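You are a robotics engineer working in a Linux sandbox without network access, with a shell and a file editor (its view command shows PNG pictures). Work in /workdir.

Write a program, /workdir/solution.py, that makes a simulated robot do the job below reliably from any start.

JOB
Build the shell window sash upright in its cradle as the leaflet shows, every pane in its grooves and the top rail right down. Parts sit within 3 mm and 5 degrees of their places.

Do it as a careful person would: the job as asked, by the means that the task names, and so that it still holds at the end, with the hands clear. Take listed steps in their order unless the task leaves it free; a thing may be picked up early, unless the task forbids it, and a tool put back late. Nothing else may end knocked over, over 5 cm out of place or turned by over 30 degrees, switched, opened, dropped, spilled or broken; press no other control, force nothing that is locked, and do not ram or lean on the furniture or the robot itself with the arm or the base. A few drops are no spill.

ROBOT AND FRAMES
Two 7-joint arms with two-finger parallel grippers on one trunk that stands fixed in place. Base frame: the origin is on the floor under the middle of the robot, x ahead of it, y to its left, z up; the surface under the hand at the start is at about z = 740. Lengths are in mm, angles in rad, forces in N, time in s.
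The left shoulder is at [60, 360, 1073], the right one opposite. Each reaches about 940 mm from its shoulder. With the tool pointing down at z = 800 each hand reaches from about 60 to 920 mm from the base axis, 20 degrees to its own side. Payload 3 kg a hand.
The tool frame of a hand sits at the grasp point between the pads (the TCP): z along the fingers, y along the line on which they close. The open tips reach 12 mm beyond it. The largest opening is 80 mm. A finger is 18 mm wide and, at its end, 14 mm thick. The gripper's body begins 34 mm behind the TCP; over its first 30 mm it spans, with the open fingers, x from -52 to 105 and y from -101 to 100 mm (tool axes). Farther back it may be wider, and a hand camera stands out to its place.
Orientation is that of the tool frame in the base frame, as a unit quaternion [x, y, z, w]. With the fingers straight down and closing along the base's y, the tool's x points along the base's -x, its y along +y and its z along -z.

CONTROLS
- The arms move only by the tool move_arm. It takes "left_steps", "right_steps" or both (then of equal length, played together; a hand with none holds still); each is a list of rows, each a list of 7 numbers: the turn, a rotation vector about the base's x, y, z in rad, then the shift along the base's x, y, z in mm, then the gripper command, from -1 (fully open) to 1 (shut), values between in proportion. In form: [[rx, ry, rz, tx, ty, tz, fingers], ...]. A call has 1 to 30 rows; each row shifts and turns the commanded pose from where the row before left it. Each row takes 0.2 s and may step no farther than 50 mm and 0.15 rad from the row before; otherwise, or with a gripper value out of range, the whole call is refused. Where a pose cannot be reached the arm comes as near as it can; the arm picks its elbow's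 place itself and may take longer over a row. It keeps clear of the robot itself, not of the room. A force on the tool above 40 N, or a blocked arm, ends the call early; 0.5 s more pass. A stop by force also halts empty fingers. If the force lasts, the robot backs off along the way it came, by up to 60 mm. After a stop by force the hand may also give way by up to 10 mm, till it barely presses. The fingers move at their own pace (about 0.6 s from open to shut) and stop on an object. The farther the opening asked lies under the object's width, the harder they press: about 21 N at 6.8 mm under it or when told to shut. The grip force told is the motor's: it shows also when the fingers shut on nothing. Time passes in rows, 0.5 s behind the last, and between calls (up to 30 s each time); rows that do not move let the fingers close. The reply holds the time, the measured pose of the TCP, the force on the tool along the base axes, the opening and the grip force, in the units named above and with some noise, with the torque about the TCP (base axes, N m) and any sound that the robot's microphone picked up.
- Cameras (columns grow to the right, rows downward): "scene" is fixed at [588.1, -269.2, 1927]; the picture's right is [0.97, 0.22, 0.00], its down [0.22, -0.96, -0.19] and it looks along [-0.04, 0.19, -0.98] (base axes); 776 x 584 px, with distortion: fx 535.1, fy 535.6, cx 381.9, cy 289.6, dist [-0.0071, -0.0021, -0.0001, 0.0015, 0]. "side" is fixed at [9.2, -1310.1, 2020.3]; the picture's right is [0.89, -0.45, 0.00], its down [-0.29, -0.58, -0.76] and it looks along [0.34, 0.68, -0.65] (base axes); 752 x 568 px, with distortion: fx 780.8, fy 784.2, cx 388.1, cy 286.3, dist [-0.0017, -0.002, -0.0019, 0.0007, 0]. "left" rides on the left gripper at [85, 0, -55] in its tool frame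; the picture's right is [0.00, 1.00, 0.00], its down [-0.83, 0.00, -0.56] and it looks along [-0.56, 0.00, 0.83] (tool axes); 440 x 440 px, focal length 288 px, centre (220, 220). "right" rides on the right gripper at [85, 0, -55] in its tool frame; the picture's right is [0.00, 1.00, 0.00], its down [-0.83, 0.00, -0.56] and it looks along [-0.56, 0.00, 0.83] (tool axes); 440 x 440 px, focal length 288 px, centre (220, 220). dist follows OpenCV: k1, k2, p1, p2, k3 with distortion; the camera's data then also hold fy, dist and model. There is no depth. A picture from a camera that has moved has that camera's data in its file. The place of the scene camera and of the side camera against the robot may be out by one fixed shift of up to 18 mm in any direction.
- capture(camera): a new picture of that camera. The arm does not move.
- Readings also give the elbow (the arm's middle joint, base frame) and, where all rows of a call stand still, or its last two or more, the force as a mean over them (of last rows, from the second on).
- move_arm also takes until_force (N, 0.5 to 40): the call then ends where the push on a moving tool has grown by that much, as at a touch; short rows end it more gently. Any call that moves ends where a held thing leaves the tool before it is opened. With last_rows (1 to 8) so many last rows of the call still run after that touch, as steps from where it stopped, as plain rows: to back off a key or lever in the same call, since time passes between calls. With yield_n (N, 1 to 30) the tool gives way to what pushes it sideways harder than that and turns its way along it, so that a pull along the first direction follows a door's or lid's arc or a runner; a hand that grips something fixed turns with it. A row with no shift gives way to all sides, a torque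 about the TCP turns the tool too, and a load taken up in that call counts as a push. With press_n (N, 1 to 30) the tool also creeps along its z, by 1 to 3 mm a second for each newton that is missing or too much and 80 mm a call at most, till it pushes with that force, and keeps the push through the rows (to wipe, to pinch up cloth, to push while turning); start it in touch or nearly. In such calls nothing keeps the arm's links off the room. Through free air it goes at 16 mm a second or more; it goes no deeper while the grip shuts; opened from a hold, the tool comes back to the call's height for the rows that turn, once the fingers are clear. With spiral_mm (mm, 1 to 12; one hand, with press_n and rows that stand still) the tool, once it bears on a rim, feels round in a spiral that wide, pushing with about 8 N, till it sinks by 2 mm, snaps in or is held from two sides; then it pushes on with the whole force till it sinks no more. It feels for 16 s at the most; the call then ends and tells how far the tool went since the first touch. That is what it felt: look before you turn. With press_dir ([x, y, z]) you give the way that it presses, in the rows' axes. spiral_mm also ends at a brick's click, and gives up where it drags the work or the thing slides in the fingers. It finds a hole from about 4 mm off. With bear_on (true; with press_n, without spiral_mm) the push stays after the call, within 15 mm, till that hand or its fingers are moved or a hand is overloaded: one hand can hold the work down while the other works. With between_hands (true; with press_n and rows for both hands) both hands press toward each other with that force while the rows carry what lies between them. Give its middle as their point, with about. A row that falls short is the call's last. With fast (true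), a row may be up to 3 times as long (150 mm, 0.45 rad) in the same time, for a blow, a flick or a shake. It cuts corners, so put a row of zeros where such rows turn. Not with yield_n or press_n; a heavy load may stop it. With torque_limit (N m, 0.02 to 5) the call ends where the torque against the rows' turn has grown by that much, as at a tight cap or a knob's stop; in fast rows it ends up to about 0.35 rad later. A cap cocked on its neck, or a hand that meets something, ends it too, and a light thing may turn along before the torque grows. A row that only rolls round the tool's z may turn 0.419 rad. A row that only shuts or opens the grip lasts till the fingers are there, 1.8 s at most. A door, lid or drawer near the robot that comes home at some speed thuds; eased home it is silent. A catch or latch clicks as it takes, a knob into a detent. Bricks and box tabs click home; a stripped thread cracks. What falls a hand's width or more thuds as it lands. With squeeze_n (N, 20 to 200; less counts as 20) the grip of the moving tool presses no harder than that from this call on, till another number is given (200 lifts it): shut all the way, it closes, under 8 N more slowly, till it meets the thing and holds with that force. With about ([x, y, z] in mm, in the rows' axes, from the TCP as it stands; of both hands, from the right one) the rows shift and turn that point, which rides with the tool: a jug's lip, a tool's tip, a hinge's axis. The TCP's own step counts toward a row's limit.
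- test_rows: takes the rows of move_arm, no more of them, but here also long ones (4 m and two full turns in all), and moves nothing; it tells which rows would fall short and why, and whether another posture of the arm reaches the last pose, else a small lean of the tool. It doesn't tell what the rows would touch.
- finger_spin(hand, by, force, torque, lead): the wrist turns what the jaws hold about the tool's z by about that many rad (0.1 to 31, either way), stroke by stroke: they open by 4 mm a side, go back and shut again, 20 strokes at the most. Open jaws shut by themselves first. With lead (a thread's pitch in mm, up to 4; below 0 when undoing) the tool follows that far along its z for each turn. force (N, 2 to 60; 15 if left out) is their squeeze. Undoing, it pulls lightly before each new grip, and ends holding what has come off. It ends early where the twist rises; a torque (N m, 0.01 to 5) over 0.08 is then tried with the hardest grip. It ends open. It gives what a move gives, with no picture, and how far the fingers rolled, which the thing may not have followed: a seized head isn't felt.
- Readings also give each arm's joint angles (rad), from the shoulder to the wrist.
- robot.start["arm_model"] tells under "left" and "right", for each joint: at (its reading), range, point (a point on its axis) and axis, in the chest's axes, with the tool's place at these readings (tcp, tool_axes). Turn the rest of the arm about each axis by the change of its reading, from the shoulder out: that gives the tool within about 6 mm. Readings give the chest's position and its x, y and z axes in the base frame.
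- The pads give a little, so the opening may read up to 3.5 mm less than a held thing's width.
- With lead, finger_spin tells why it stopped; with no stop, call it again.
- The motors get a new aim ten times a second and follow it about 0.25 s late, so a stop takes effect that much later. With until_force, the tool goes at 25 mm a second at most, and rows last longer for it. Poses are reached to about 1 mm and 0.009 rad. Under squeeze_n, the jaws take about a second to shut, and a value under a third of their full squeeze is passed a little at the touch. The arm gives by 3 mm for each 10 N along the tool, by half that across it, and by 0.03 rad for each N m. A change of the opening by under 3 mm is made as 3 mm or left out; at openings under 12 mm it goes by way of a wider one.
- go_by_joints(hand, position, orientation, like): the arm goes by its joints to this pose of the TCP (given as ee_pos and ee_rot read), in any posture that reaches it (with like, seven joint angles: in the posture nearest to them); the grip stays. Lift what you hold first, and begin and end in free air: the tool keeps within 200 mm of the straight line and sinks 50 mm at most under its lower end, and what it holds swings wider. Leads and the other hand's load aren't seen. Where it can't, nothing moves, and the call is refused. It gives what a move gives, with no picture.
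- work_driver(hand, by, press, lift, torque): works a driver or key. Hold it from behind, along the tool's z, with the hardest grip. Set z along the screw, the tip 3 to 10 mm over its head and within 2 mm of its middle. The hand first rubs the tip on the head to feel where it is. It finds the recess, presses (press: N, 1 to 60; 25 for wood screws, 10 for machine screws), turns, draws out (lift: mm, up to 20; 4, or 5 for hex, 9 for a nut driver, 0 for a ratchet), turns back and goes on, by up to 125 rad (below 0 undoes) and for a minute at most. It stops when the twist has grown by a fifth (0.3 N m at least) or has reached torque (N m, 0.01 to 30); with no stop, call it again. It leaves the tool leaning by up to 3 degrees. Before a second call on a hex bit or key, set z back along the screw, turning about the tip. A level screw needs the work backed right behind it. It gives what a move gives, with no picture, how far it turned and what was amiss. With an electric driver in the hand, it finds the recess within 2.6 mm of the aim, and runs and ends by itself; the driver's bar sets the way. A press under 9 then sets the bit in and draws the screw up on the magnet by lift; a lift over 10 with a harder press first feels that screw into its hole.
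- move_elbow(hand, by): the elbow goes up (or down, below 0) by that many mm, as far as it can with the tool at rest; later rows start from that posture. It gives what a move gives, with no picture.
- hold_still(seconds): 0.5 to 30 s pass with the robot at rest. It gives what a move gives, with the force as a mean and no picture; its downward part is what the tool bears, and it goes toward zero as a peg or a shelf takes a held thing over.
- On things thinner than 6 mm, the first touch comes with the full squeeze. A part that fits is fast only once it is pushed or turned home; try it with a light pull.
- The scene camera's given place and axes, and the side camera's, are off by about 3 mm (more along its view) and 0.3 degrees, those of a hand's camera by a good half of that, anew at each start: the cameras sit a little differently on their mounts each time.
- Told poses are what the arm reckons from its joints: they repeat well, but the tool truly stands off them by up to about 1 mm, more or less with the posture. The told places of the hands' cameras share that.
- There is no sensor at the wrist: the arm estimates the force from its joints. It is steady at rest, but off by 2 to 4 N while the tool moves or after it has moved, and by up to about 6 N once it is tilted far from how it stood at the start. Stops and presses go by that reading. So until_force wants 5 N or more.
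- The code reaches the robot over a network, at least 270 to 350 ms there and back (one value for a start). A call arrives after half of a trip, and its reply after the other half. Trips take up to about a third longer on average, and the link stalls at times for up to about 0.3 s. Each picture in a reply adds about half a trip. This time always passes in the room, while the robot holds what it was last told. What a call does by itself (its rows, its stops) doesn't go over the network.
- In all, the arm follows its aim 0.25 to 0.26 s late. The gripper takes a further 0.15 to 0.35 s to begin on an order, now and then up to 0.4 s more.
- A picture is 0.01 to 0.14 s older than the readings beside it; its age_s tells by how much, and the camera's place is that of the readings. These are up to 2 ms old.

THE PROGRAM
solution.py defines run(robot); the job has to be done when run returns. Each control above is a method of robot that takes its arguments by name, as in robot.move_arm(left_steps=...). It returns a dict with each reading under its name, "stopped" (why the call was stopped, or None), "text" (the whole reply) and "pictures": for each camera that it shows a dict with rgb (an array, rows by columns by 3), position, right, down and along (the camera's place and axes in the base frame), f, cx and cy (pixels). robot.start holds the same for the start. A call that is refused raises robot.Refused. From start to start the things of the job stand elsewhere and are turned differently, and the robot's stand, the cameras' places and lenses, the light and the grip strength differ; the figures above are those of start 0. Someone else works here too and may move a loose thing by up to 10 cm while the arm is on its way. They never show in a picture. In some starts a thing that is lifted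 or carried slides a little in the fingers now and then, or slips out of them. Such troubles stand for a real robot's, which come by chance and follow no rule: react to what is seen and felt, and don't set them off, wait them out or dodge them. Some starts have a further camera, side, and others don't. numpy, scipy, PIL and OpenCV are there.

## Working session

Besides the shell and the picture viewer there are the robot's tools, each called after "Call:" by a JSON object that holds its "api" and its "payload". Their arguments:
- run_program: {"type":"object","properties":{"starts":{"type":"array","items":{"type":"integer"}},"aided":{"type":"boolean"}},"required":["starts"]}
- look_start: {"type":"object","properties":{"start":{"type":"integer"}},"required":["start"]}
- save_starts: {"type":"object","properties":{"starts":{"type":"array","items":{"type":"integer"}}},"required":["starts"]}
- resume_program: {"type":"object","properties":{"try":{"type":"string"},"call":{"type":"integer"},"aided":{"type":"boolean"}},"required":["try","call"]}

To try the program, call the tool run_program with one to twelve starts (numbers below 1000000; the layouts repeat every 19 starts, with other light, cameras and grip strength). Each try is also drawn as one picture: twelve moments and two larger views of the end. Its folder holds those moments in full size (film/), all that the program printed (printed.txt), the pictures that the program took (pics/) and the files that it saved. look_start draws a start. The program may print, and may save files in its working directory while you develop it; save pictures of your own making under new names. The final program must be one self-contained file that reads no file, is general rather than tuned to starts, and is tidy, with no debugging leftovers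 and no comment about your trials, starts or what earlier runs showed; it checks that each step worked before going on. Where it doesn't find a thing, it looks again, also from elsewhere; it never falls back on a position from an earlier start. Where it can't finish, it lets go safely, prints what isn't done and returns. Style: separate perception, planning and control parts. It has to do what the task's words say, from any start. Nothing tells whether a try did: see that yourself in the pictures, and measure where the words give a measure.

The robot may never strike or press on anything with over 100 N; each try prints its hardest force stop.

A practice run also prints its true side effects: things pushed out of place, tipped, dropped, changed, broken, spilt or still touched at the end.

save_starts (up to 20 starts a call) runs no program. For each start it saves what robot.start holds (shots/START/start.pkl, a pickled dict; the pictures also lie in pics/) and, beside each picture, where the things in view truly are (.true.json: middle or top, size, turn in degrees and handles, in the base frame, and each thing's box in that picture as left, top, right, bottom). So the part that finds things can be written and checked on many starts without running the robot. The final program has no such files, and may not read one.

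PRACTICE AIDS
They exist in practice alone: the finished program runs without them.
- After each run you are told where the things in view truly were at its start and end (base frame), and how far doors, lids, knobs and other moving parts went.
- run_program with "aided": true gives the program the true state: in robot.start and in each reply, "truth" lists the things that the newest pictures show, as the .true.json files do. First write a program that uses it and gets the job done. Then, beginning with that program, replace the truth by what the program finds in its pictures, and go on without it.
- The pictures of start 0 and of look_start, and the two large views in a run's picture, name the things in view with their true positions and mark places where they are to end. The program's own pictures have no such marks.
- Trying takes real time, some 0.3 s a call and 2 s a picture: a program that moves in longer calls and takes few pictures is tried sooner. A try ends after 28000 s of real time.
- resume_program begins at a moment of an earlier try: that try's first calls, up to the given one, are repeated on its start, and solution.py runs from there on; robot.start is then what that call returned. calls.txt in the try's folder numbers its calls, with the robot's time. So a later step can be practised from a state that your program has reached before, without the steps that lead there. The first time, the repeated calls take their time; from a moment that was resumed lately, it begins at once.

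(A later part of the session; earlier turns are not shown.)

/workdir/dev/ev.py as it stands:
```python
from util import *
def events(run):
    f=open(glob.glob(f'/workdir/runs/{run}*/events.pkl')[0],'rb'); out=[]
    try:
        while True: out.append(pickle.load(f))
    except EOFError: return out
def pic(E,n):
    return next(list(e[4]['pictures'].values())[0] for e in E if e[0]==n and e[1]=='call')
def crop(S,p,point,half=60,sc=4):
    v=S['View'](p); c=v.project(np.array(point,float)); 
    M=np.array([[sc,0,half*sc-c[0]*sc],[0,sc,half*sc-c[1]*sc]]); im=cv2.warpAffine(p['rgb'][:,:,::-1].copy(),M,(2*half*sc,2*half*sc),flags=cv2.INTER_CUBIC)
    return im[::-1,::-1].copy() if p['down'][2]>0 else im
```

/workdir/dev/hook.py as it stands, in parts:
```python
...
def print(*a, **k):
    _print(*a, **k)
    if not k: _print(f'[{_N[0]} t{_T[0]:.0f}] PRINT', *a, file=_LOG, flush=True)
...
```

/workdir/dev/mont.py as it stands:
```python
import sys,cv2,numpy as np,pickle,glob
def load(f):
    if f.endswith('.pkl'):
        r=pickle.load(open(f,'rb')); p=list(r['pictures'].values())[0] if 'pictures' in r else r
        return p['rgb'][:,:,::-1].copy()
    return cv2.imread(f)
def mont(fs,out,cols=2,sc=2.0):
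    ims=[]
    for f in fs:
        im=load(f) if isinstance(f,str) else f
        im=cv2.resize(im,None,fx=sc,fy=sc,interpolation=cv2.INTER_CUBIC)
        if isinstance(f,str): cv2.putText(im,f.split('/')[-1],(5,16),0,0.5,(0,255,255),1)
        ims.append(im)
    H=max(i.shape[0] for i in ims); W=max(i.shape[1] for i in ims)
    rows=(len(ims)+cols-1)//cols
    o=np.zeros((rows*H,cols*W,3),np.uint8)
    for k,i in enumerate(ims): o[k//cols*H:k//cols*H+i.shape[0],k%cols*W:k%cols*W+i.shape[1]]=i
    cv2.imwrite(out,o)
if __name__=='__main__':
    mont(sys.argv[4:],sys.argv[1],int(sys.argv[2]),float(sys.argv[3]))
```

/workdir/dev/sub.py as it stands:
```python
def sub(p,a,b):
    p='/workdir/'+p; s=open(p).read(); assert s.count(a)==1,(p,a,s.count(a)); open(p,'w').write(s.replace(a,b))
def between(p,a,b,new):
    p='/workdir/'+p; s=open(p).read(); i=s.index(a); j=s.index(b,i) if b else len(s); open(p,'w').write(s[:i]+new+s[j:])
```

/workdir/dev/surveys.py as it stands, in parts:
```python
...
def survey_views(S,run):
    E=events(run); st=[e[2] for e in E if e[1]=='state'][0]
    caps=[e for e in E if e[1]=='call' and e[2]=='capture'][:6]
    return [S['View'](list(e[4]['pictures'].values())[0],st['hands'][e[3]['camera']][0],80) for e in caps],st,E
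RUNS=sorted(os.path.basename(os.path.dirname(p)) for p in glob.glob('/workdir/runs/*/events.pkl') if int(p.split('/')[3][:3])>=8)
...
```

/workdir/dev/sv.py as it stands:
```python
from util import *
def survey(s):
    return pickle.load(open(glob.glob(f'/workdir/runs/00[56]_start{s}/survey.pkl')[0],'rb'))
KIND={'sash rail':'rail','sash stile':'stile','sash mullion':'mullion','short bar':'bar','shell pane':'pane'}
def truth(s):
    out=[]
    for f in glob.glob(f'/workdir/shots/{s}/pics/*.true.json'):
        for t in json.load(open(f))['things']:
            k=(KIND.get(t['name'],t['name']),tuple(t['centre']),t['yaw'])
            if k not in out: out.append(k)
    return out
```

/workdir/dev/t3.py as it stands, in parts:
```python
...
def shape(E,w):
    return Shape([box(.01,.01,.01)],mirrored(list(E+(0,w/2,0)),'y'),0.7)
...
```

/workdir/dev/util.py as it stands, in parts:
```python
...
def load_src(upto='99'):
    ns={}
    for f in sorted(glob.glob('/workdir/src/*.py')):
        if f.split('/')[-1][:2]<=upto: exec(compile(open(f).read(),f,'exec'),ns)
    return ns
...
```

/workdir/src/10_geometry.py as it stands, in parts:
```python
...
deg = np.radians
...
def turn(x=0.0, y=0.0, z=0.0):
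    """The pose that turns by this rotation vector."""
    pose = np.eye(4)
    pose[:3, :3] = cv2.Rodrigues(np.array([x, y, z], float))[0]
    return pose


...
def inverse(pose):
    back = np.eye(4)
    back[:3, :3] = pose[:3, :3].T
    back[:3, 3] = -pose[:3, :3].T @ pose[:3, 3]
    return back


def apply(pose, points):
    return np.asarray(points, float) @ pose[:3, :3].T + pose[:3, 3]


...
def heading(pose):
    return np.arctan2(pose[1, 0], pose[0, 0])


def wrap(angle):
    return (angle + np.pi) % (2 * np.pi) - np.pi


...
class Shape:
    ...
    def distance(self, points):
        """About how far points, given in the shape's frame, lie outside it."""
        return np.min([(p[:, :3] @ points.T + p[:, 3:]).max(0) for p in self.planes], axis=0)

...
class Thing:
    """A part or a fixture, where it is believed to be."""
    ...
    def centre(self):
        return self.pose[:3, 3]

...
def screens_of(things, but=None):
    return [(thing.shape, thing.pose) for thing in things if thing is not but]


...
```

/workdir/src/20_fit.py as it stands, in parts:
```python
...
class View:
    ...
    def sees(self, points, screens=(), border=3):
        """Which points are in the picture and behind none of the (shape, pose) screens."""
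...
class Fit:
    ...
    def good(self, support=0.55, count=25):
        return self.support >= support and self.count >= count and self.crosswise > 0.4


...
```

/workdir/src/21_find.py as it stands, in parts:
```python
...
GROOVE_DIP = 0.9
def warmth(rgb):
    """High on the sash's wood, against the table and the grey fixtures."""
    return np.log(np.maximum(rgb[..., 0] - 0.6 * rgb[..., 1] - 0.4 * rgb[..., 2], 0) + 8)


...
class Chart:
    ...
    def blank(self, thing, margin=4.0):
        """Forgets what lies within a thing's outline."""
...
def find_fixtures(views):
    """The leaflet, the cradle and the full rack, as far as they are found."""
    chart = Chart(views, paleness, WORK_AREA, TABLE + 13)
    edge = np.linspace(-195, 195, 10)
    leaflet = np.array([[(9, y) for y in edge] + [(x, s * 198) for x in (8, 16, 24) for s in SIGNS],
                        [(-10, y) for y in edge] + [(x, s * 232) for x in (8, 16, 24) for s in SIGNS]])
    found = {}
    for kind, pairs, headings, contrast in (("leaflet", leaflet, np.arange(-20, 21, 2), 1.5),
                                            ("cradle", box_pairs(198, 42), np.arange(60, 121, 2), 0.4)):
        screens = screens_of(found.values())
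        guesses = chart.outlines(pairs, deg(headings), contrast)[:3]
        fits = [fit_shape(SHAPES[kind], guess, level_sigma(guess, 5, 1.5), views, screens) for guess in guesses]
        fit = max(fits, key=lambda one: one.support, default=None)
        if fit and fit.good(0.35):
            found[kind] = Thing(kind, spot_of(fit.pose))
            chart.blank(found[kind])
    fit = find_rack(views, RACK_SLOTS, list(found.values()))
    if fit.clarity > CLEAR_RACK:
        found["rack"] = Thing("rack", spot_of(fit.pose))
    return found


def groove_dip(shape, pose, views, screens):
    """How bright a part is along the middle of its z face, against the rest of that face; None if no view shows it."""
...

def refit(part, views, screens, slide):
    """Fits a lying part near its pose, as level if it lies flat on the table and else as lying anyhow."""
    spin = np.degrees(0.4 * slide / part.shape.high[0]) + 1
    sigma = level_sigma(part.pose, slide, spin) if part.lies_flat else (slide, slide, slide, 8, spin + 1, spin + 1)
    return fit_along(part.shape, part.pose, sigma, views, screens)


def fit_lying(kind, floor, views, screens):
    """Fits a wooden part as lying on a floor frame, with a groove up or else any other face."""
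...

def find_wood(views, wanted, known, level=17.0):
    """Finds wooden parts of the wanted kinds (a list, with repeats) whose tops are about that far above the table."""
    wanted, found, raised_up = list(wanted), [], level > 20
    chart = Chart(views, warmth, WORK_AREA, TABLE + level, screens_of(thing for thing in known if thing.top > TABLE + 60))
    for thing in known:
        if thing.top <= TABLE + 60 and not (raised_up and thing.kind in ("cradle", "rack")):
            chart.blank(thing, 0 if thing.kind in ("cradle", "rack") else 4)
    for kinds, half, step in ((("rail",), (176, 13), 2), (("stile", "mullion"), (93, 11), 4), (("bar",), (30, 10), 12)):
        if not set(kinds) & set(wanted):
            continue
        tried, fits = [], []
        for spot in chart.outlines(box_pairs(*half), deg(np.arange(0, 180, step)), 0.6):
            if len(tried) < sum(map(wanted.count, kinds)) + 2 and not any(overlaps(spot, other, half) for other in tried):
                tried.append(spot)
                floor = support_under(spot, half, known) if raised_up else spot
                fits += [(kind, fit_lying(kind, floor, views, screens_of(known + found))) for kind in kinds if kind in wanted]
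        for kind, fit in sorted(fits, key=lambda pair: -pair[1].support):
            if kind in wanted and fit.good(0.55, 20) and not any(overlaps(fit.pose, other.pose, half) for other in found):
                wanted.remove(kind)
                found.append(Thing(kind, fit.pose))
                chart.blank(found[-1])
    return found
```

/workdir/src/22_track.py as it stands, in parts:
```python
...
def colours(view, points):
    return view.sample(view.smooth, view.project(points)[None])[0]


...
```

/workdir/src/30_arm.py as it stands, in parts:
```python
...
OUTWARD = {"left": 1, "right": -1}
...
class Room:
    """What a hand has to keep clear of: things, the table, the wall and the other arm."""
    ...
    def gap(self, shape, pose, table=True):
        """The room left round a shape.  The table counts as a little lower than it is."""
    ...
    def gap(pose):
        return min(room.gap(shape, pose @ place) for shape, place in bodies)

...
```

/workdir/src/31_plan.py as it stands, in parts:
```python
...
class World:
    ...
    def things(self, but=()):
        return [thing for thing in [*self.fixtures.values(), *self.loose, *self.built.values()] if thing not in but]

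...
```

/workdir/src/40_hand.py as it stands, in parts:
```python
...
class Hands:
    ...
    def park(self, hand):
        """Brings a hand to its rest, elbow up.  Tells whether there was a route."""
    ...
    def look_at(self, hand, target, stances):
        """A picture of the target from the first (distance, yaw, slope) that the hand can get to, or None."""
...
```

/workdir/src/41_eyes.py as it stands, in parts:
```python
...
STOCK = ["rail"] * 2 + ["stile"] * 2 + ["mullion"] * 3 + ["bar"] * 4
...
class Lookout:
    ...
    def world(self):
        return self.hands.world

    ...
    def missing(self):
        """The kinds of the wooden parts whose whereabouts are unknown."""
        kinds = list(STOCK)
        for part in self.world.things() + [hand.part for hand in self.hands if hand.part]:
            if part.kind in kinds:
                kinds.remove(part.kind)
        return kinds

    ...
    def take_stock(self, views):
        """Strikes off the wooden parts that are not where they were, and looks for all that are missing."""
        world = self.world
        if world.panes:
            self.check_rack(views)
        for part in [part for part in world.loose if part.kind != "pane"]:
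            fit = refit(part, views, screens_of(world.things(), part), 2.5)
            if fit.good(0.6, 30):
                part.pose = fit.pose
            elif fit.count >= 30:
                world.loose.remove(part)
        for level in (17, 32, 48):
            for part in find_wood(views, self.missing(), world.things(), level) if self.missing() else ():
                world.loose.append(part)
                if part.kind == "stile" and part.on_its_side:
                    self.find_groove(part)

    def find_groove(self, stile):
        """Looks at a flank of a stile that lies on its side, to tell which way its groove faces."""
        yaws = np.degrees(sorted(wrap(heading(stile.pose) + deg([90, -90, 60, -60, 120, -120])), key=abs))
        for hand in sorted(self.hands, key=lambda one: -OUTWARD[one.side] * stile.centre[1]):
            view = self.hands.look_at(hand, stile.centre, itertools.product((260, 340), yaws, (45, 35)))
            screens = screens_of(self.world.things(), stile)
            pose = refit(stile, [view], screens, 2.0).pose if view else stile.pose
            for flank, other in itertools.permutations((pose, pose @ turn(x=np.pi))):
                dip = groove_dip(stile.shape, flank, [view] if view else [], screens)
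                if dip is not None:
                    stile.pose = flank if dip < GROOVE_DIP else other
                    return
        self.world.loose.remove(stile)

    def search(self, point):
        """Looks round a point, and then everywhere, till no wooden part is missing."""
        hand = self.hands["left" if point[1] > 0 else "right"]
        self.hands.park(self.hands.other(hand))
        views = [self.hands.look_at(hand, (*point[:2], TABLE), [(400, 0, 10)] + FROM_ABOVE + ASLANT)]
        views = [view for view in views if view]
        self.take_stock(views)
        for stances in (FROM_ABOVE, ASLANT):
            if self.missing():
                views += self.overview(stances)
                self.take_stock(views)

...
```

```bash
cd /workdir; cat src/42_job.py; cat dev/hook.py; cat dev/x2.py; cat dev/surveys.py
```

```text
# =============================================================================
# Control: the job
# =============================================================================

class Builder:
    """Works through the leaflet's steps."""

    def __init__(self, robot):
        self.hands = Hands(robot)
        self.lookout = Lookout(self.hands)
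        self.planner = Planner({hand.side: hand.arm for hand in self.hands})
        self.steps = leaflet_steps()

    @property
    def world(self):
        return self.hands.world

    # ---- loose parts ----

    def approach(self, way):
        """Brings the hand over the part and looks again.  Returns the tool pose at which to take it."""
        hand, part = self.hands[way.side], way.part
        if hand.drift > 0.6:
            self.hands.park(hand)
        hand.opening = way.opening
        self.hands.travel(hand, raised(way.take, LOOK_RISE), way.take)
        if not self.lookout.find_again(hand, part):
            raise Setback(f"a {part.kind} was not where it had been")
        return part.pose @ inverse(way.in_hand)

    def take(self, way):
        hand, part = self.hands[way.side], way.part
        take = self.approach(way)
        hand.go(raised(take, 32))
        trouble = "the fingers met something on the way down"
        if hand.feel([take], 9) < 2.5:
            hand.set_fingers(0)
            trouble = None if hand.width > 0.35 and -3.6 < hand.width - way.width < 2 else "the fingers closed amiss"
        if trouble:
            hand.set_fingers(max(way.opening, min(hand.width + 10, 80)))
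            hand.go(raised(take, LOOK_RISE))
            raise Setback(f"{trouble} at a {part.kind}")
        hand.part, hand.in_hand = part, way.in_hand
        self.world.loose.remove(part)

    def release(self, hand):
        hand.part = None
        hand.set_fingers(min(hand.width + 12, 80))
        hand.go(raised(hand.aim, 70), 35.0)

    def lay_down(self, way):
        hand = self.hands[way.side]
        self.hands.travel(hand, way.hover, way.put)
        hand.feel([raised(way.put, -0.5)], 8)
        way.part.pose = Thing(way.part.kind, way.goal).flat
        self.world.loose.append(way.part)
        self.release(hand)

    def drag(self, way):
        hand = self.hands[way.side]
        touch = self.approach(way)
        hand.set_fingers(0)
        hand.go(raised(touch, 15))
        hand.feel([raised(touch, -6)], 7)
        pressed = moved_to(touch, z=hand.pose[2, 3] - 3)
        if abs(hand.pose[2, 3] - touch[2, 3]) < 5:
            hand.go(pressed)
            hand.follow(line(hand.aim, moved_to(way.put, z=pressed[2, 3]), 8.0))
            way.part.pose = shift(*(hand.pose - touch)[:2, 3]) @ way.part.pose
        hand.go(raised(hand.aim, LOOK_RISE))
        self.lookout.search(way.part.centre)

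    # ---- building ----

    def build_in(self, way):
        hand, place, world = self.hands[way.side], way.place, self.world
        flip = inverse(world.goal(place)) @ way.goal
        self.hands.travel(hand, way.hover, way.put)
        for attempt in range(8):
            in_hand = self.lookout.locate_held(hand, place, attempt)
            if in_hand is None:
                continue
            seat = world.goal(place) @ flip @ inverse(in_hand)
            lift = self.planner.least_lift(way, seat, place.slide, world.room())
            if lift is None:
                raise Setback(f"the {place.name} lies badly in the hand")
            hand.feel([world.cradle.pose @ pose @ flip @ inverse(in_hand) for pose in place.path(lift, attempt)], 12)
            if hand.pose[2, 3] - seat[2, 3] < place.slide + 1:
                way.part.pose = world.goal(place)
                world.built[place] = way.part
                self.release(hand)
                return self.seat(place, self.hands.other(hand))
            hand.go(moved_to(hand.aim, z=seat[2, 3] + place.rise), 10.0)
        raise Setback(f"the {place.name} did not go in")

    def seat(self, place, watcher):
        """Checks that a part is right down, and presses it if it is not."""
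        for attempt in range(4):
            height = self.lookout.height(watcher, place)
            if height is None or height < place.play or attempt == 3:
                break
            watcher = self.hands.other(self.press(place, height) or self.hands.other(watcher))
        if height is None or height > place.play + 4:
            del self.world.built[place]
            raise Setback(f"the {place.name} is not in its place")

    def press(self, place, height):
        """Presses a built part down with the shut fingertips.  Returns the hand that did it, if one could."""
        part, hand = self.world.built[place], None
        for x in (114.0, -114.0, 38.0) if place.kind == "rail" else (0.0,):
            point = moved_to(self.world.cradle.pose @ shift(x) @ place.pose, z=part.top + height)[:3, 3]
            found = self.planner.pressing(self.world, part, point, height + 3)
            if found:
                hand, tool = self.hands[found[0]], found[1]
                hand.opening = 0.0
                self.hands.travel(hand, raised(tool, 80), raised(tool, -height))
                hand.go(raised(tool, 15))
                hand.feel([raised(tool, -height - 7)], 7 if place.kind == "pane" else 20)
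                hand.go(raised(tool, 80))
        return hand

    # ---- the order of things ----

    def attempt(self, way):
        """Makes one move of the job; if it goes wrong, frees the hand and finds out how things lie."""
        try:
            if way.drags:
                self.drag(way)
            else:
                self.take(way)
                (self.build_in if way.place else self.lay_down)(way)
        except Setback as setback:
            print(setback)
            self.planner.failed.append(way)
            self.recover(way, setback)

    def recover(self, way, setback):
        hand, part = self.hands[way.side], way.part
        point = part.centre
        for attempt in range(4):
            if isinstance(setback, Slip):
                point = (point + hand.pose[:3, 3]) / 2
                self.world.loose += [part] * (part.kind == "pane")
            try:
                if hand.part and part.kind == "pane" and attempt < 2:
                    return self.build_in(way)
                if hand.part:
                    self.put_back(way)
                return self.lookout.search(point)
            except Setback as another:
                setback = another
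                print(setback)
        raise Setback(f"the {part.kind} could not be dealt with")

    def put_back(self, way):
        """Lays a held part down where it came from, or else on a free spot."""
        world, way.in_hand = self.world, self.hands[way.side].in_hand
        for pose in itertools.chain([way.part.pose], itertools.islice(self.planner.free_spots(world, way.part), 60)):
            if self.planner.laying(way, pose, world.room()) < np.inf:
                return self.lay_down(way)
        raise Setback(f"there is no spot on which to put the {way.part.kind} down")

    def fill(self, steps):
        """Fills the places of the first of the steps."""
        places, searches = steps[0], 0
        for _ in range(4 * len(places) + 10):
            empty = [place for place in places if place not in self.world.built]
            if not empty:
                return
            first = empty == places and places[0].kind in ("stile", "mullion")
            way = first and self.planner.clearing(self.world, steps) or self.planner.next_way(self.world, empty)
            if way:
                self.attempt(way)
            elif searches < 2:
                searches += 1
                self.lookout.take_stock(self.lookout.overview((FROM_ABOVE, ASLANT)[searches - 1]))
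            else:
                raise Setback(f"no part can be brought to the place of the {empty[0].name}")
        raise Setback(f"there were too many setbacks at the {places[0].name}")

    def build(self):
        if self.world is None:
            self.lookout.survey()
        for index in range(len(self.steps)):
            self.fill(self.steps[index:])

    def withdraw(self):
        """Sets down what the hands still hold, and takes them away."""
        for hand in sorted(self.hands, key=lambda one: one.part is None) * 2:
            try:
                if hand.part:
                    hand.feel([moved_to(hand.aim, z=TABLE)], 8)
                    self.release(hand)
                self.hands.park(hand)
            except Setback as setback:
                print(setback)

    def undone(self):
        return [place.name for step in self.steps for place in step if not self.world or place not in self.world.built]


def run(robot):
    builder = Builder(robot)
    try:
        builder.build()
    except Setback as setback:
        print("Giving up:", setback)
    builder.withdraw()
    print("Not done: " + ", ".join(builder.undone()) if builder.undone() else "The sash is built.")


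# ---- development logging ----
import pickle as _pk, time as _time, traceback as _tb, inspect as _insp, base64 as _b64, zlib as _zl
_plain_run = run
_LOG = open('log.txt', 'w'); _EV = open('events.pkl', 'wb'); _N = [0]; _T = [0.0]; _TRUTH = [None]; _W0 = _time.time(); _STATE = None; _STOP = None
np.set_printoptions(precision=1, suppress=True, linewidth=220)
def _log(*a):
    print(f'[{_N[0]} t{_T[0]:.0f}]', *a, file=_LOG, flush=True)
def _ev(*a):
    _pk.dump((_N[0],) + a, _EV); _EV.flush()
class _Done(Exception): pass
_print = print
def print(*a, **k):
    _print(*a, **k)
    if not k: _print(f'[{_N[0]} t{_T[0]:.0f}] PRINT', *a, file=_LOG, flush=True)
class _Robot:
    def __init__(s, r):
        s.r = r; s.start = r.start; s.Refused = r.Refused
        if _STATE: s.start = {**_STATE['start'], **{k: v for k, v in r.start.items() if k != 'pictures'}}; _N[0] = _STATE['n']
        _ev('start', s.start)
    def __getattr__(s, name):
        def call(**k):
            _N[0] += 1
            try: r = getattr(s.r, name)(**k)
            except s.Refused as e: _log('REFUSED', name, e); raise
            _T[0] = r.get('time', _T[0]); _ev('call', name, k, r)
            if r.get('truth'): _TRUTH[0] = r['truth']
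            extra = [l[:110] for l in r['text'].split('\n') if not l.startswith(('left_', 'right_', 'time', 'chest', 'left joints', 'right joints', 'taken', 'truth', 'hardest press')) and 'stops so far' not in l]
            if name != 'capture' and (r.get('stopped') or extra): _log(name, {a: b for a, b in k.items() if 'steps' not in a and a not in ('like', 'position', 'orientation')}, '|'.join(extra)[:300])
            return r
        return call
def _truth(kind, p):
    near = [x for x in (_TRUTH[0] or []) if kind in x['name'] and norm(np.array(x['centre']) - p) < 25]
    return f" truth-fit {np.array(near[0]['centre']) - p}" if near else ''
_fit = fit_shape
def fit_shape(shape, guess, sigma, views, screens=(), search=True):
    f = _fit(shape, guess, sigma, views, screens, search)
    kind = next((k for k, v in SHAPES.items() if v is shape), 'sash'); who = _insp.stack(0); who = next(x.function for x in who[1:] if x.function not in ('fit_along', 'refit', 'fit_rack', '<listcomp>', '<genexpr>', 'rolled', 'fit'))
    if len(views) <= 2 and who not in ('fit_lying', 'find_rack', 'find_fixtures', 'take_stock'):
        d = difference(guess, f.pose)
        _log(' fit', who, kind, f'v{len(views)} {f.support:.2f}/{f.crosswise:.2f}/{f.clarity:.2f}/{f.count}', (f.pose - guess)[:3, 3], np.degrees(guess[:3, :3] @ d[3:]), _truth(kind, f.pose[:3, 3]))
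        _ev('fit', who, kind, guess, f.pose, [v.pose for v in views], f.support)
    return f
def _wrap(cls, name, before=None, after=None):
    g = getattr(cls, name)
    def f(self, *a, **k):
        if before: before(self, *a, **k)
        try: r = g(self, *a, **k)
        except Setback as e:
            if not getattr(e, 'seen', 0): e.seen = 1; _log('SETBACK', e)
            raise
        if after: after(self, r, *a, **k)
        return r
    setattr(cls, name, f)
def _state(s):
    w = s.world
    return dict(n=_N[0], fixtures={k: t.pose for k, t in w.fixtures.items()}, loose=[(t.kind, t.pose) for t in w.loose], built=[p.name for p in w.built],
                hands={h.side: (h.mount, h.aim, h.opening) for h in s.hands})
def _way(s, w):
    what = w.place.name if w.place else f'{"drag" if w.drags else "aside"} {w.part.kind} to {w.goal[:3, 3]}'
    _log('==', what, w.side, 'from', w.part.centre, f'tilt {np.degrees(np.arccos(min(1, -w.take[2, 2]))):.0f} cost {w.cost:.1f} lift {w.lift} open {w.opening} cpu {_time.process_time():.0f} wall {_time.time() - _W0:.0f}')
    _ev('state', _state(s))
    if _STOP and _STOP in what: raise _Done
def _restore(s, r, robot):
    if _STATE:
        places = {p.name: p for step in s.steps for p in step}
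        w = s.hands.world = World({k: Thing(k, p) for k, p in _STATE['fixtures'].items()}, [Thing(*x) for x in _STATE['loose']])
        for n in _STATE['built']: w.built[places[n]] = Thing(places[n].kind, w.goal(places[n]))
        for h in s.hands: h.mount, h.aim, h.opening = _STATE['hands'][h.side]
def _stock(s, r, *a):
    _log('stock', ' '.join(f'{t.kind}{t.centre.round()}' + ('' if t.kind not in STOCK or t.lies_flat and t.pose[2, 2] > .9 else f'p{np.degrees(np.arcsin(t.pose[2, 0])):.0f}r{np.degrees(roll_of(t.pose)):.0f}') for t in s.world.things() if t.kind not in ('pane', 'margin', 'leaflet', 'cradle') and t not in s.world.built.values()), 'missing', s.missing())
_wrap(Builder, '__init__', None, _restore)
_wrap(Builder, 'attempt', _way)
_wrap(Builder, 'press', lambda s, p, h: _log('PRESS', p.name, h))
_wrap(Lookout, 'take_stock', None, _stock)
_wrap(Lookout, 'height', None, lambda s, r, h, p: _log(' height', p.name, r if r is None else round(r, 1)))
_wrap(Lookout, 'watch', None, lambda s, r, h, p, *a: _log(' watch', r and (r.eye, np.degrees(np.arctan2(r.pose[1, 2], r.pose[0, 2])).round())))
_wrap(Hand, 'feel', None, lambda s, r, p, f: _log(' feel', f, (s.pose - p[-1])[:3, 3], np.degrees(rotvec(s.pose @ inverse(p[-1]))), 'F', s.readings[s.side + '_ft_force']))
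_wrap(Hand, 'set_fingers', None, lambda s, r, o: o or _log(' fingers', s.width, s.readings[s.side + '_grip_force']))
def run(robot):
    try: _plain_run(_Robot(robot))
    except _Done: pass
    except Exception: _log(_tb.format_exc()); print(_tb.format_exc()[-600:])
    _log('end wall', round(_time.time() - _W0))
from surveys import *
S=load_src(); globals().update(S); np.set_printoptions(precision=0,suppress=True,linewidth=200)
import time
for run in RUNS[int(sys.argv[1])::2]:
    V,st,E=survey_views(S,run); fx=[Thing(k,p) for k,p in st['fixtures'].items()]+[Thing(k,p) for k,p in st['loose'] if k=='pane']; t=time.time()
    W=find_wood(V,STOCK,fx); t=time.time()-t
    X=[x for lv in(17,32,48) for x in find_wood(V,['rail','stile','mullion','bar'],fx+W,lv)]
    print(run,len(W),f'{t:.0f}s',[(w.kind,w.centre) for w in W if not w.lies_flat or w.pose[2,2]<.9 or not any(k==w.kind and norm((p-w.pose)[:3,3])<3 for k,p in st['loose'])],'false',[(x.kind,x.centre) for x in X])
from ev import *
from sv import truth,survey
import os
def survey_views(S,run):
    E=events(run); st=[e[2] for e in E if e[1]=='state'][0]
    caps=[e for e in E if e[1]=='call' and e[2]=='capture'][:6]
    return [S['View'](list(e[4]['pictures'].values())[0],st['hands'][e[3]['camera']][0],80) for e in caps],st,E
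RUNS=sorted(os.path.basename(os.path.dirname(p)) for p in glob.glob('/workdir/runs/*/events.pkl') if int(p.split('/')[3][:3])>=8)
def rack_truth(s):
    P=np.array([c for k,c,y in truth(s%19) if k=='pane']); return P.mean(0) if len(P)==8 else np.full(3,np.nan)
```

```bash
cd /workdir/dev; cat > x2.py <<'E'
from surveys import *
S=load_src(); globals().update(S); np.set_printoptions(precision=0,suppress=True,linewidth=200)
import time
def woodness(t,V,known):
    out=[]
    pts=apply(t.pose,t.shape.skin*0.9)
    pts=apply(t.pose,t.shape.skin)
    for v in V:
        s=v.sees(pts,[(t.shape,t.pose)]+screens_of(known))
        if s.sum()>5: out.append(warmth(colours(v,pts[s]*.8+.2*t.centre)))
    return np.percentile(np.concatenate(out),(25,50)) if out else (0,0)
for run in RUNS[int(sys.argv[1])::2]:
    V,st,E=survey_views(S,run); fx=[Thing(k,p) for k,p in st['fixtures'].items()]+[Thing(k,p) for k,p in st['loose'] if k=='pane']; t=time.time()
    W=find_wood(V,STOCK,fx); t=time.time()-t
    def d(x,known):
        f=refit(x,V,screens_of(known,x),2.5); g=Room([k for k in known if k is not x],2000).gap(x.shape,x.pose,table=False)
        return f'{x.kind}{x.centre} {f.support:.2f}/{f.crosswise:.2f}/{f.clarity:.2f}/{f.count} gap{g:.0f} w{woodness(x,V,[k for k in known if k is not x])[0]:.2f}'
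    print(run,len(W),f'{t:.0f}s','table',f'{np.median(warmth(V[0].smooth)):.2f}', 'stock',len([1 for k,p in st['loose'] if k!='pane']))
    for w in W: print('     ',d(w,fx+W))
    for lv in (17,32,48):
        for x in find_wood(V,['rail','stile','mullion','bar'],fx+W,lv): print('   F',lv,d(x,fx+W))
E
(OMP_NUM_THREADS=1 python x2.py 0 > o0.txt 2>&1 & OMP_NUM_THREADS=1 python x2.py 1 > o1.txt 2>&1; wait); grep -hE "^0|F " o0.txt o1.txt; grep -h "^     " o0.txt o1.txt | python -c "
import sys,re
import numpy as np
R=[]
for l in sys.stdin:
    m=re.search(r'(\w+)\[.*\] ([\d.]+)/([\d.]+)/([\d.]+)/(\d+) gap(\S+) w(\S+)',l); R.append((m.group(1),[float(x) for x in m.groups()[1:]],l))
for k in ('rail','stile','mullion','bar'):
    A=np.array([r[1] for r in R if r[0]==k]); print(k,np.percentile(A,(0,5,50),axis=0).round(2).tolist())
for r in R:
    if r[1][0]<.7 or r[1][2]<.3: print(r[2],end='')
"
```

```text
008_start4 11 12s table 2.93 stock 11
   F 17 stile[440. 610. 753.] 0.54/0.46/0.26/193 gap40 w3.21
   F 32 bar[495. 608. 750.] 0.61/0.58/0.30/62 gap40 w3.19
   F 48 rail[536.  -2. 780.] 0.63/0.51/0.45/1478 gap-2 w3.58
   F 48 mullion[ 801. -347.  749.] 0.97/0.90/0.73/395 gap-4 w3.65
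009_start24 11 10s table 3.01 stock 11
009_start33 11 23s table 3.08 stock 11
   F 48 mullion[ 800. -342.  749.] 0.97/0.88/0.71/465 gap-5 w3.85
   F 48 bar[851. 269. 764.] 0.62/0.58/0.42/150 gap-3 w3.36
010_start39 9 21s table 2.99 stock 11
   F 32 mullion[ 837. -101.  748.] 0.97/0.79/0.75/334 gap-4 w3.70
   F 32 stile[ 822. -102.  771.] 0.62/0.51/0.40/399 gap1 w3.17
   F 32 bar[ 837. -288.  761.] 0.78/0.64/0.51/336 gap-1 w3.25
   F 48 rail[752.  75. 776.] 0.61/0.32/0.39/1586 gap-9 w3.57
   F 48 stile[ 822. -103.  771.] 0.65/0.55/0.41/398 gap1 w3.15
010_start41 11 20s table 3.22 stock 11
   F 32 mullion[ 843. -283.  748.] 0.98/0.89/0.78/520 gap-5 w3.98
   F 32 bar[815. 345. 751.] 0.99/0.87/0.77/168 gap-7 w3.81
   F 48 stile[ 831. -275.  768.] 0.54/0.41/0.36/595 gap-1 w3.60
010_start46 11 8s table 2.83 stock 11
   F 48 mullion[ 850. -390.  760.] 0.66/0.30/0.44/390 gap-7 w3.42
010_start48 11 9s table 3.12 stock 11
009_start20 11 17s table 2.98 stock 11
   F 32 mullion[824. -98. 761.] 0.68/0.46/0.49/387 gap-3 w3.34
   F 32 bar[ 838. -288.  760.] 0.77/0.54/0.54/340 gap-1 w3.29
   F 48 mullion[ 783. -360.  748.] 0.95/0.96/0.75/421 gap-5 w3.79
   F 48 stile[ 833. -225.  767.] 0.56/0.45/0.31/528 gap-2 w2.95
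009_start26 11 12s table 3.16 stock 11
010_start38 11 13s table 2.88 stock 11
   F 32 mullion[ 878. -366.  751.] 0.91/0.92/0.68/382 gap-7 w3.47
   F 48 mullion[ 765. -290.  752.] 0.62/0.52/0.39/446 gap-8 w3.16
010_start40 10 14s table 3.52 stock 11
   F 32 bar[376. 239. 747.] 0.60/0.79/0.44/174 gap40 w4.14
010_start44 11 9s table 2.47 stock 11
010_start47 11 11s table 3.13 stock 11
   F 32 bar[ 848. -218.  762.] 0.57/0.47/0.34/271 gap-1 w3.53
rail [[0.68, 0.49, 0.51, 559.0, 0.0, 3.4], [0.78, 0.65, 0.6, 618.0, 1.0, 3.6], [0.92, 0.88, 0.72, 1271.0, 18.0, 3.78]]
stile [[0.88, 0.77, 0.64, 214.0, 8.0, 3.47], [0.9, 0.78, 0.66, 291.25, 15.0, 3.64], [0.97, 0.86, 0.75, 459.5, 40.0, 3.89]]
mullion [[0.75, 0.67, 0.55, 283.0, 16.0, 3.36], [0.81, 0.75, 0.61, 306.2, 18.0, 3.42], [0.96, 0.88, 0.73, 394.0, 32.0, 3.77]]
bar [[0.64, 0.5, 0.44, 61.0, 14.0, 3.36], [0.67, 0.56, 0.5, 126.4, 19.0, 3.39], [0.88, 0.76, 0.65, 234.0, 30.0, 3.81]]
      bar[798. 258. 747.] 0.68/0.72/0.48/277 gap40 w3.70
      bar[779.  90. 747.] 0.66/0.65/0.50/341 gap21 w3.66
      bar[ 745. -260.  747.] 0.64/0.68/0.50/349 gap19 w3.87
      rail[489.  32. 754.] 0.68/0.49/0.51/1013 gap0 w4.10
      bar[753. 119. 747.] 0.66/0.76/0.44/363 gap40 w4.05
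```

```bash
cd /workdir/dev; grep -n -A12 "010_start39" o1.txt o0.txt | cut -c1-120; grep -h stock ../runs/010_start39/log.txt | head -3;  grep -h stock ../runs/010_start40/log.txt | head -3; cat util.py; cat pv.py; cat sv.py | head -30
```

```text
o0.txt:43:010_start39 9 21s table 2.99 stock 11
o0.txt-44-      rail[515.  -5. 754.] 0.79/0.80/0.61/1335 gap40 w3.71
o0.txt-45-      rail[743.  -4. 754.] 0.77/0.84/0.59/1498 gap18 w3.68
o0.txt-46-      mullion[ 723. -291.  748.] 0.98/0.92/0.78/343 gap18 w3.74
o0.txt-47-      stile[ 650. -312.  753.] 0.97/0.85/0.79/577 gap40 w3.80
o0.txt-48-      mullion[ 783. -359.  748.] 0.97/0.88/0.74/429 gap22 w3.65
o0.txt-49-      mullion[ 837. -101.  748.] 0.97/0.80/0.74/391 gap28 w3.69
o0.txt-50-      stile[ 414. -254.  753.] 0.90/0.79/0.72/381 gap40 w4.02
o0.txt-51-      bar[ 852. -281.  747.] 0.91/0.77/0.66/344 gap40 w3.62
o0.txt-52-      bar[844. 328. 747.] 0.75/0.76/0.54/126 gap40 w3.79
o0.txt-53-   F 32 mullion[ 837. -101.  748.] 0.97/0.79/0.75/334 gap-4 w3.70
o0.txt-54-   F 32 stile[ 822. -102.  771.] 0.62/0.51/0.40/399 gap1 w3.17
o0.txt-55-   F 32 bar[ 837. -288.  761.] 0.78/0.64/0.51/336 gap-1 w3.25
[16 t26] stock leaflet[873.  24. 740.] cradle[633.  49. 740.] rack[582. 417. 740.] rail[515.  -5. 754.] rail[743.  -4. 754.] mullion[ 723. -291.  748.] stile[ 650. -312.  753.] mullion[ 783. -359.  748.] mullion[ 837. -101.  748.] stile[ 414. -254.  753.] bar[ 852. -281.  747.] bar[844. 328. 747.] missing ['bar', 'bar']
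[31 t81] stock leaflet[874.  23. 740.] cradle[633.  50. 740.] rack[581. 417. 740.] rail[515.  -5. 754.] rail[743.  -4. 754.] mullion[ 724. -291.  748.] mullion[ 783. -359.  748.] stile[ 650. -313.  753.] mullion[ 837. -101.  748.] stile[ 415. -254.  753.] bar[ 852. -281.  747.] bar[778. 232. 747.] bar[844. 329. 747.] bar[473. 213. 747.] missing []
[64 t178]  fit take_stock rack v1 0.00/0 [0. 0. 0.] [0. 0. 0.] 
[16 t26] stock leaflet[829. -46. 740.] cradle[582.  -1. 740.] rack[669. 345. 740.] rail[656. -98. 754.] rail[489.  32. 754.] stile[ 825. -424.  753.] stile[ 494. -217.  753.] mullion[ 748. -195.  748.] mullion[ 582. -447.  748.] mullion[ 525. -319.  748.] bar[717. -35. 747.] bar[770.   5. 747.] bar[753. 119. 747.] bar[376. 239. 747.] missing []
[142 t395]  fit take_stock rack v1 0.00/0 [0. 0. 0.] [0. 0. 0.] 
[142 t395] stock leaflet[829. -46. 740.] cradle[582.  -1. 740.] rack[669. 345. 740.] bar[752. 119. 747.] bar[376. 239. 747.] rail[337. -36. 754.] bar[442.  -1. 747.] bar[ 407. -106.  747.] mullion[ 718. -283.  748.] missing []
import pickle,glob,numpy as np,cv2,sys,json
sys.path.insert(0,'/workdir/dev')
from mont import mont
def load_src(upto='99'):
    ns={}
    for f in sorted(glob.glob('/workdir/src/*.py')):
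        if f.split('/')[-1][:2]<=upto: exec(compile(open(f).read(),f,'exec'),ns)
    return ns
def cap(run,n):
    r=pickle.load(open(glob.glob(f'/workdir/runs/{run}*/cap_{n:03d}*')[0],'rb')); return list(r['pictures'].values())[0]
def overlay(S,view,items,sc=2,screens=()):
    im=cv2.resize(view.rgb[:,:,::-1].astype('u1'),None,fx=sc,fy=sc,interpolation=cv2.INTER_CUBIC)
    for shape,pose in items:
        p=S['Probes'](shape,pose,view,list(screens)+[i for i in items if i[1] is not pose],4)
        if not p.count: continue
        miss,w=S['match_edges']([p])
        for q,m,ww in zip(p.pixels,miss,w):
            c=(0,255,0) if ww>0 and abs(m)<0.9 else (0,0,255)
            cv2.circle(im,tuple(np.rint(((q+0.5)*sc-0.5)*16).astype(int)),12,c,-1,cv2.LINE_AA,4)
    return im
"""pv.py RUN scale n... : pictures with the last fits of that call drawn on."""
from ev import *
S=load_src(); globals().update(S); E=events(sys.argv[1]); sc=float(sys.argv[2]); ims=[]
for n in map(int,sys.argv[3:]):
    p=pic(E,n); im=cv2.resize(p['rgb'][:,:,::-1].copy(),None,fx=sc,fy=sc,interpolation=cv2.INTER_CUBIC); v=View(p)
    last={}
    for e in E:
        if e[1]=='fit' and e[0] in(n,n+1) and e[3]!='sash':
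            for vp in e[6]:
                if norm(vp[:3,3]-v.eye)<12: last[(e[3],tuple((e[4][:3,3]/25).round()))]=(e[3],e[5],vp)
    for k,pose,vp in list(last.values())[-6:]:
        v.pose=vp; P=apply(pose,SHAPES[k].points[::2]); P=P[v.sees(P,[(SHAPES[k],pose)])]
        for q in v.project(P): cv2.circle(im,tuple(np.rint((q+.5)*sc-.5).astype(int)),0,(0,255,0),-1)
    if p['down'][2]>0.5: im=im[::-1,::-1].copy()
    cv2.putText(im,str(n),(5,20),0,0.7,(0,0,255),2); ims.append(im)
mont(ims,'../v/a.png',2 if len(ims) in(2,4) else 3,1)
from util import *
def survey(s):
    return pickle.load(open(glob.glob(f'/workdir/runs/00[56]_start{s}/survey.pkl')[0],'rb'))
KIND={'sash rail':'rail','sash stile':'stile','sash mullion':'mullion','short bar':'bar','shell pane':'pane'}
def truth(s):
    out=[]
    for f in glob.glob(f'/workdir/shots/{s}/pics/*.true.json'):
        for t in json.load(open(f))['things']:
            k=(KIND.get(t['name'],t['name']),tuple(t['centre']),t['yaw'])
            if k not in out: out.append(k)
    return out
```

```bash
cd /workdir/dev; cat sub.py; cat > e.py <<'E'
from sub import *
p='../src/21_find.py'
sub(p,'''def find_wood(views, wanted, known, level=17.0):
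    """Finds wooden parts of the wanted kinds (a list, with repeats) whose tops are about that far above the table."""
    wanted, found, raised_up = list(wanted), [], level > 20
''','''def has_room(part, things):
    """Whether a part's pose keeps its axis out of the things."""
    axis = apply(part.pose, np.outer(np.linspace(-0.9, 0.9, 25), part.shape.high * (1, 0, 0)))
    return all(thing.shape.distance(apply(inverse(thing.pose), axis)).min() > 3 for thing in things)


def find_wood(views, wanted, known, level=17.0):
    """Finds wooden parts of the wanted kinds (a list, with repeats) whose tops are about that far above the table.
    Returns each with the support of its fit."""
    wanted, found, raised_up = list(wanted), {}, level > 20
''')
between(p,'''                fits += [(kind, fit_lying''','''    return found''','''                fits += [(kind, fit_lying(kind, floor, views, screens_of([*known, *found]))) for kind in kinds if kind in wanted]
        for kind, fit in sorted(fits, key=lambda pair: -pair[1].support):
            part = Thing(kind, fit.pose)
            if kind in wanted and fit.good(0.55, 20) and has_room(part, [*known, *found]):
                wanted.remove(kind)
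                found[part] = fit.support
                chart.blank(part)
''') if 0 else None
s=open(p).read()
i=s.index('                fits += [(kind, fit_lying'); s=s[:i]+'''                fits += [(kind, fit_lying(kind, floor, views, screens_of([*known, *found]))) for kind in kinds if kind in wanted]
        for kind, fit in sorted(fits, key=lambda pair: -pair[1].support):
            part = Thing(kind, fit.pose)
            if kind in wanted and fit.good(0.55, 20) and has_room(part, [*known, *found]):
                wanted.remove(kind)
                found[part] = fit.support
                chart.blank(part)
    return found
'''
open(p,'w').write(s)
sub(p,'''def refit(part, views''','''def turned_to_groove(stile, view, screens):
    """The pose of a stile that lies on its side, from whether the flank in view has the groove."""
    for flank, other in itertools.permutations((stile.pose, stile.pose @ turn(x=np.pi))):
        dip = groove_dip(stile.shape, flank, [view], screens)
        if dip is not None:
            return flank if dip < GROOVE_DIP else other
    return None


def refit(part, views''')
p='../src/41_eyes.py'
s=open(p).read()
i=s.index('        for level in (17, 32, 48):'); j=s.index('    def search(self')
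s=s[:i]+'''        for level in (17, 32, 48):
            found = find_wood(views, self.missing(), world.things(), level) if self.missing() else {}
            world.loose += found
            for part, support in found.items():
                if (support < 0.65 or not part.lies_flat or part.on_its_side) and not self.inspect(part):
                    world.loose.remove(part)

    def inspect(self, part):
        """Looks from close by at a find that is faint or lies oddly.  Tells whether that bears it out."""
        sideways = part.kind == "stile" and part.on_its_side
        yaws = np.degrees(sorted(wrap(heading(part.pose) + deg([90, -90, 60, -60, 120, -120, 30, -30])), key=abs))
        stances = list(itertools.product((260, 340), yaws, (45, 35) if sideways else (20, 35)))
        screens = screens_of(self.world.things(), part)
        for hand in sorted(self.hands, key=lambda one: -OUTWARD[one.side] * part.centre[1]):
            self.hands.park(self.hands.other(hand))
            view = self.hands.look_at(hand, part.centre, stances)
            fit = refit(part, [view] if view else [], screens, 2.5)
            if fit.good(0.65):
                part.pose = fit.pose
                pose = turned_to_groove(part, view, screens) if sideways else fit.pose
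                if pose is not None:
                    part.pose = pose
                    return True
        return False

'''+s[j:]
open(p,'w').write(s)
E
python e.py; sed -i 's/W=find_wood(V,STOCK,fx); t/W=list(find_wood(V,STOCK,fx)); t/' x2.py; (OMP_NUM_THREADS=1 python x2.py 0 > o0.txt 2>&1 & OMP_NUM_THREADS=1 python x2.py 1 > o1.txt 2>&1; wait); grep -hE "^0|F |Error" o0.txt o1.txt
```

```text
def sub(p,a,b):
    p='/workdir/'+p; s=open(p).read(); assert s.count(a)==1,(p,a,s.count(a)); open(p,'w').write(s.replace(a,b))
def between(p,a,b,new):
    p='/workdir/'+p; s=open(p).read(); i=s.index(a); j=s.index(b,i) if b else len(s); open(p,'w').write(s[:i]+new+s[j:])
008_start4 11 11s table 2.93 stock 11
   F 17 stile[440. 610. 753.] 0.54/0.46/0.26/193 gap40 w3.21
   F 32 bar[495. 608. 750.] 0.61/0.58/0.30/62 gap40 w3.19
   F 48 rail[536.  -2. 780.] 0.63/0.51/0.45/1478 gap-2 w3.58
   F 48 mullion[ 801. -347.  749.] 0.97/0.90/0.73/395 gap-4 w3.65
009_start24 11 23s table 3.01 stock 11
009_start33 11 35s table 3.08 stock 11
   F 48 mullion[ 800. -342.  749.] 0.97/0.88/0.71/465 gap-5 w3.85
   F 48 bar[851. 269. 764.] 0.62/0.58/0.42/150 gap-3 w3.36
010_start39 9 30s table 2.99 stock 11
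   F 32 mullion[ 837. -101.  748.] 0.97/0.79/0.75/334 gap-4 w3.70
   F 32 stile[ 822. -102.  771.] 0.62/0.51/0.40/399 gap1 w3.17
   F 32 bar[ 837. -288.  761.] 0.78/0.64/0.51/336 gap-1 w3.25
   F 48 rail[752.  75. 776.] 0.61/0.32/0.39/1586 gap-9 w3.57
   F 48 stile[ 822. -103.  771.] 0.65/0.55/0.41/398 gap1 w3.15
010_start41 11 27s table 3.22 stock 11
   F 32 mullion[ 843. -283.  748.] 0.98/0.89/0.78/520 gap-5 w3.98
   F 32 bar[815. 345. 751.] 0.99/0.87/0.77/168 gap-7 w3.81
   F 48 stile[ 831. -275.  768.] 0.54/0.41/0.36/595 gap-1 w3.60
010_start46 11 8s table 2.83 stock 11
   F 48 mullion[ 850. -390.  760.] 0.66/0.30/0.44/390 gap-7 w3.42
010_start48 11 9s table 3.12 stock 11
009_start20 11 15s table 2.98 stock 11
   F 32 mullion[824. -98. 761.] 0.68/0.46/0.49/387 gap-3 w3.34
   F 32 bar[ 838. -288.  760.] 0.77/0.54/0.54/340 gap-1 w3.29
   F 48 mullion[ 783. -360.  748.] 0.95/0.96/0.75/421 gap-5 w3.79
   F 48 stile[ 833. -225.  767.] 0.56/0.45/0.31/528 gap-2 w2.95
009_start26 11 23s table 3.16 stock 11
010_start38 11 20s table 2.88 stock 11
   F 32 mullion[ 878. -366.  751.] 0.91/0.92/0.68/382 gap-7 w3.47
   F 48 mullion[ 765. -290.  752.] 0.62/0.52/0.39/446 gap-8 w3.16
010_start40 10 21s table 3.52 stock 11
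   F 32 bar[376. 239. 747.] 0.60/0.79/0.44/174 gap40 w4.14
010_start44 11 15s table 2.47 stock 11
010_start47 11 15s table 3.13 stock 11
   F 32 bar[ 848. -218.  762.] 0.57/0.47/0.34/271 gap-1 w3.53Traceback (most recent call last):
  File "/workdir/dev/e.py", line 3, in <module>
    sub(p,'''def find_wood(views, wanted, known, level=17.0):
    ~~~^^^^^^^^^^^^^^^^^^^^^^^^^^^^^^^^^^^^^^^^^^^^^^^^^^^^^^
        """Finds wooden parts of the wanted kinds (a list, with repeats) whose tops are about that far above the table."""
        ^^^^^^^^^^^^^^^^^^^^^^^^^^^^^^^^^^^^^^^^^^^^^^^^^^^^^^^^^^^^^^^^^^^^^^^^^^^^^^^^^^^^^^^^^^^^^^^^^^^^^^^^^^^^^^^^^^
    ...<10 lines>...
        wanted, found, raised_up = list(wanted), {}, level > 20
        ^^^^^^^^^^^^^^^^^^^^^^^^^^^^^^^^^^^^^^^^^^^^^^^^^^^^^^^
    ''')
    ^^^^
  File "/workdir/dev/sub.py", line 2, in sub
    p='/workdir/'+p; s=open(p).read(); assert s.count(a)==1,(p,a,s.count(a)); open(p,'w').write(s.replace(a,b))
                       ~~~~^^^
FileNotFoundError: [Errno 2] No such file or directory: '/workdir/../src/21_find.py'
```

```bash
cd /workdir/dev; sed -i "s#'\.\./src/#'src/#; s#^from sub import \*#from sub import *\nimport os; os.chdir('/workdir')#" e.py; python e.py && (OMP_NUM_THREADS=1 python x2.py 0 > o0.txt 2>&1 & OMP_NUM_THREADS=1 python x2.py 1 > o1.txt 2>&1; wait); grep -hE "^0|F |Error" o0.txt o1.txt; cat p1.py
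```

```text
008_start4 11 13s table 2.93 stock 11
   F 17 stile[440. 610. 753.] 0.54/0.46/0.26/193 gap40 w3.21
   F 32 bar[495. 608. 750.] 0.61/0.58/0.30/62 gap40 w3.19
   F 48 rail[536.  -2. 780.] 0.63/0.51/0.45/1478 gap-2 w3.58
009_start24 11 10s table 3.01 stock 11
009_start33 11 25s table 3.08 stock 11
   F 48 bar[851. 269. 764.] 0.62/0.58/0.42/150 gap-3 w3.36
010_start39 9 25s table 2.99 stock 11
   F 32 stile[ 822. -102.  771.] 0.62/0.51/0.40/399 gap1 w3.17
   F 32 bar[ 837. -288.  761.] 0.78/0.64/0.51/336 gap-1 w3.25
   F 48 rail[752.  75. 776.] 0.61/0.32/0.39/1586 gap-9 w3.57
   F 48 stile[ 822. -103.  771.] 0.65/0.55/0.41/398 gap1 w3.15
010_start41 11 21s table 3.22 stock 11
   F 48 stile[ 831. -275.  768.] 0.54/0.41/0.36/595 gap-1 w3.60
010_start46 11 9s table 2.83 stock 11
010_start48 11 17s table 3.12 stock 11
009_start20 11 17s table 2.98 stock 11
   F 32 mullion[824. -98. 761.] 0.68/0.46/0.49/387 gap-3 w3.34
   F 32 bar[ 838. -288.  760.] 0.77/0.54/0.54/340 gap-1 w3.29
   F 48 mullion[ 828. -222.  769.] 0.60/0.43/0.35/540 gap3 w2.96
009_start26 11 12s table 3.16 stock 11
010_start38 11 15s table 2.88 stock 11
   F 32 bar[ 878. -403.  768.] 0.78/0.61/0.53/147 gap2 w3.44
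010_start40 10 17s table 3.52 stock 11
   F 32 bar[376. 239. 747.] 0.60/0.79/0.44/174 gap40 w4.14
010_start44 11 10s table 2.47 stock 11
010_start47 11 11s table 3.13 stock 11
   F 32 bar[ 848. -218.  762.] 0.57/0.47/0.34/271 gap-1 w3.53
from sv import *
import time
S=load_src(); globals().update(S)
np.set_printoptions(precision=0,suppress=True,linewidth=200)
def load_world(s):
    fx,W=pickle.load(open(f'/workdir/dev/world_{s}.pkl','rb')); fx={k:Thing(k,spot_of(v)) for k,v in fx.items()}
    fx['margin']=Thing('margin',fx['cradle'].pose)
    loose=[Thing(k,shift(*c)@turn(z=deg(y))) for k,c,y in truth(s) if k in('rail','stile','mullion')]
    loose+=[Thing(k,raised(spot_of(p),7)) for k,p in W if k=='bar']
    if s==5: loose.append(Thing('bar',shift(745,-187,747)@turn(z=deg(17))))
    loose+=[Thing('pane',fx['rack'].pose@r) for r in RACK_SLOTS]
    return World(fx,loose)
def desc(w):
    t=np.degrees(np.arccos(min(1,-w.take[2,2])))
    return f"{(w.place.name.replace(' ','')[0]+w.place.name[-1]) if w.place else ('DRAG' if w.drags else '>')+w.part.kind+str(w.goal[:2,3])}:{w.side[0]}{t:.0f}c{w.cost-w.lift/4:.0f}"+(f'^{w.lift:.0f}' if w.lift else '')
def dry(s,world=None,brief=False):
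    st=pickle.load(open(f'/workdir/shots/{s}/start.pkl','rb')); arms={h:Arm(st,h) for h in SIDES}; P=Planner(arms); world=world or load_world(s); steps=leaflet_steps(); out=[]; t=time.time(); slow=0
    def do(w):
        arm=arms[w.side]; park=arm.rest; look=raised(w.take,LOOK_RISE)
        r1=find_route(arm,arm.posture(park),park,[look,w.take],world.room(),[(hand_shape(w.opening),np.eye(4))],world.lane)
        hov=w.hover
        r2=w.drags or find_route(arm,arm.posture(w.take),w.take,[hov,w.put],world.room([w.part]),[(hand_shape(round(w.width)),np.eye(4)),(w.part.shape,w.in_hand)],world.lane)
        if r2 is None:
            B=[(hand_shape(round(w.width)),np.eye(4)),(w.part.shape,w.in_hand)]; R=world.room([w.part])
            out.append(f"(park {find_route(arm,arm.posture(w.take),w.take,[park],R,B,world.lane) is not None} {find_route(arm,arm.posture(park),park,[hov,w.put],R,B,world.lane) is not None})")
        w.part.pose=w.goal
        if w.place: world.loose.remove(w.part); world.built[w.place]=w.part
        up=raised(w.put,70)
        r3=find_route(arm,arm.posture(up),up,[park],world.room(),[(hand_shape(round(min(80,w.width+12))),np.eye(4))],world.lane)
        bad=''.join(f'!R{k}' for k,r in enumerate((r1,r2,r3)) if r is None)
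        if bad or not brief or not w.place: out.append(desc(w)+bad)
    for i,places in enumerate(steps):
        for k in range(16):
            todo=[p for p in places if p not in world.built]
            if not todo: break
            t0=time.time()
            w=P.clearing(world,steps[i:]) if i in(1,2) and todo==places else None
            w=w or P.next_way(world,todo); slow=max(slow,time.time()-t0)
            if not w: out.append('FAIL '+todo[0].name); world=world.later(todo,world.loose); break
            do(w)
        else: out.append('LOOP')
    print(s,f'{time.time()-t:.0f}s/{slow:.0f}',' '.join(out),flush=True)
if __name__=='__main__':
  for s in map(int,sys.argv[2:]): dry(s,brief=sys.argv[1]=='b')
```

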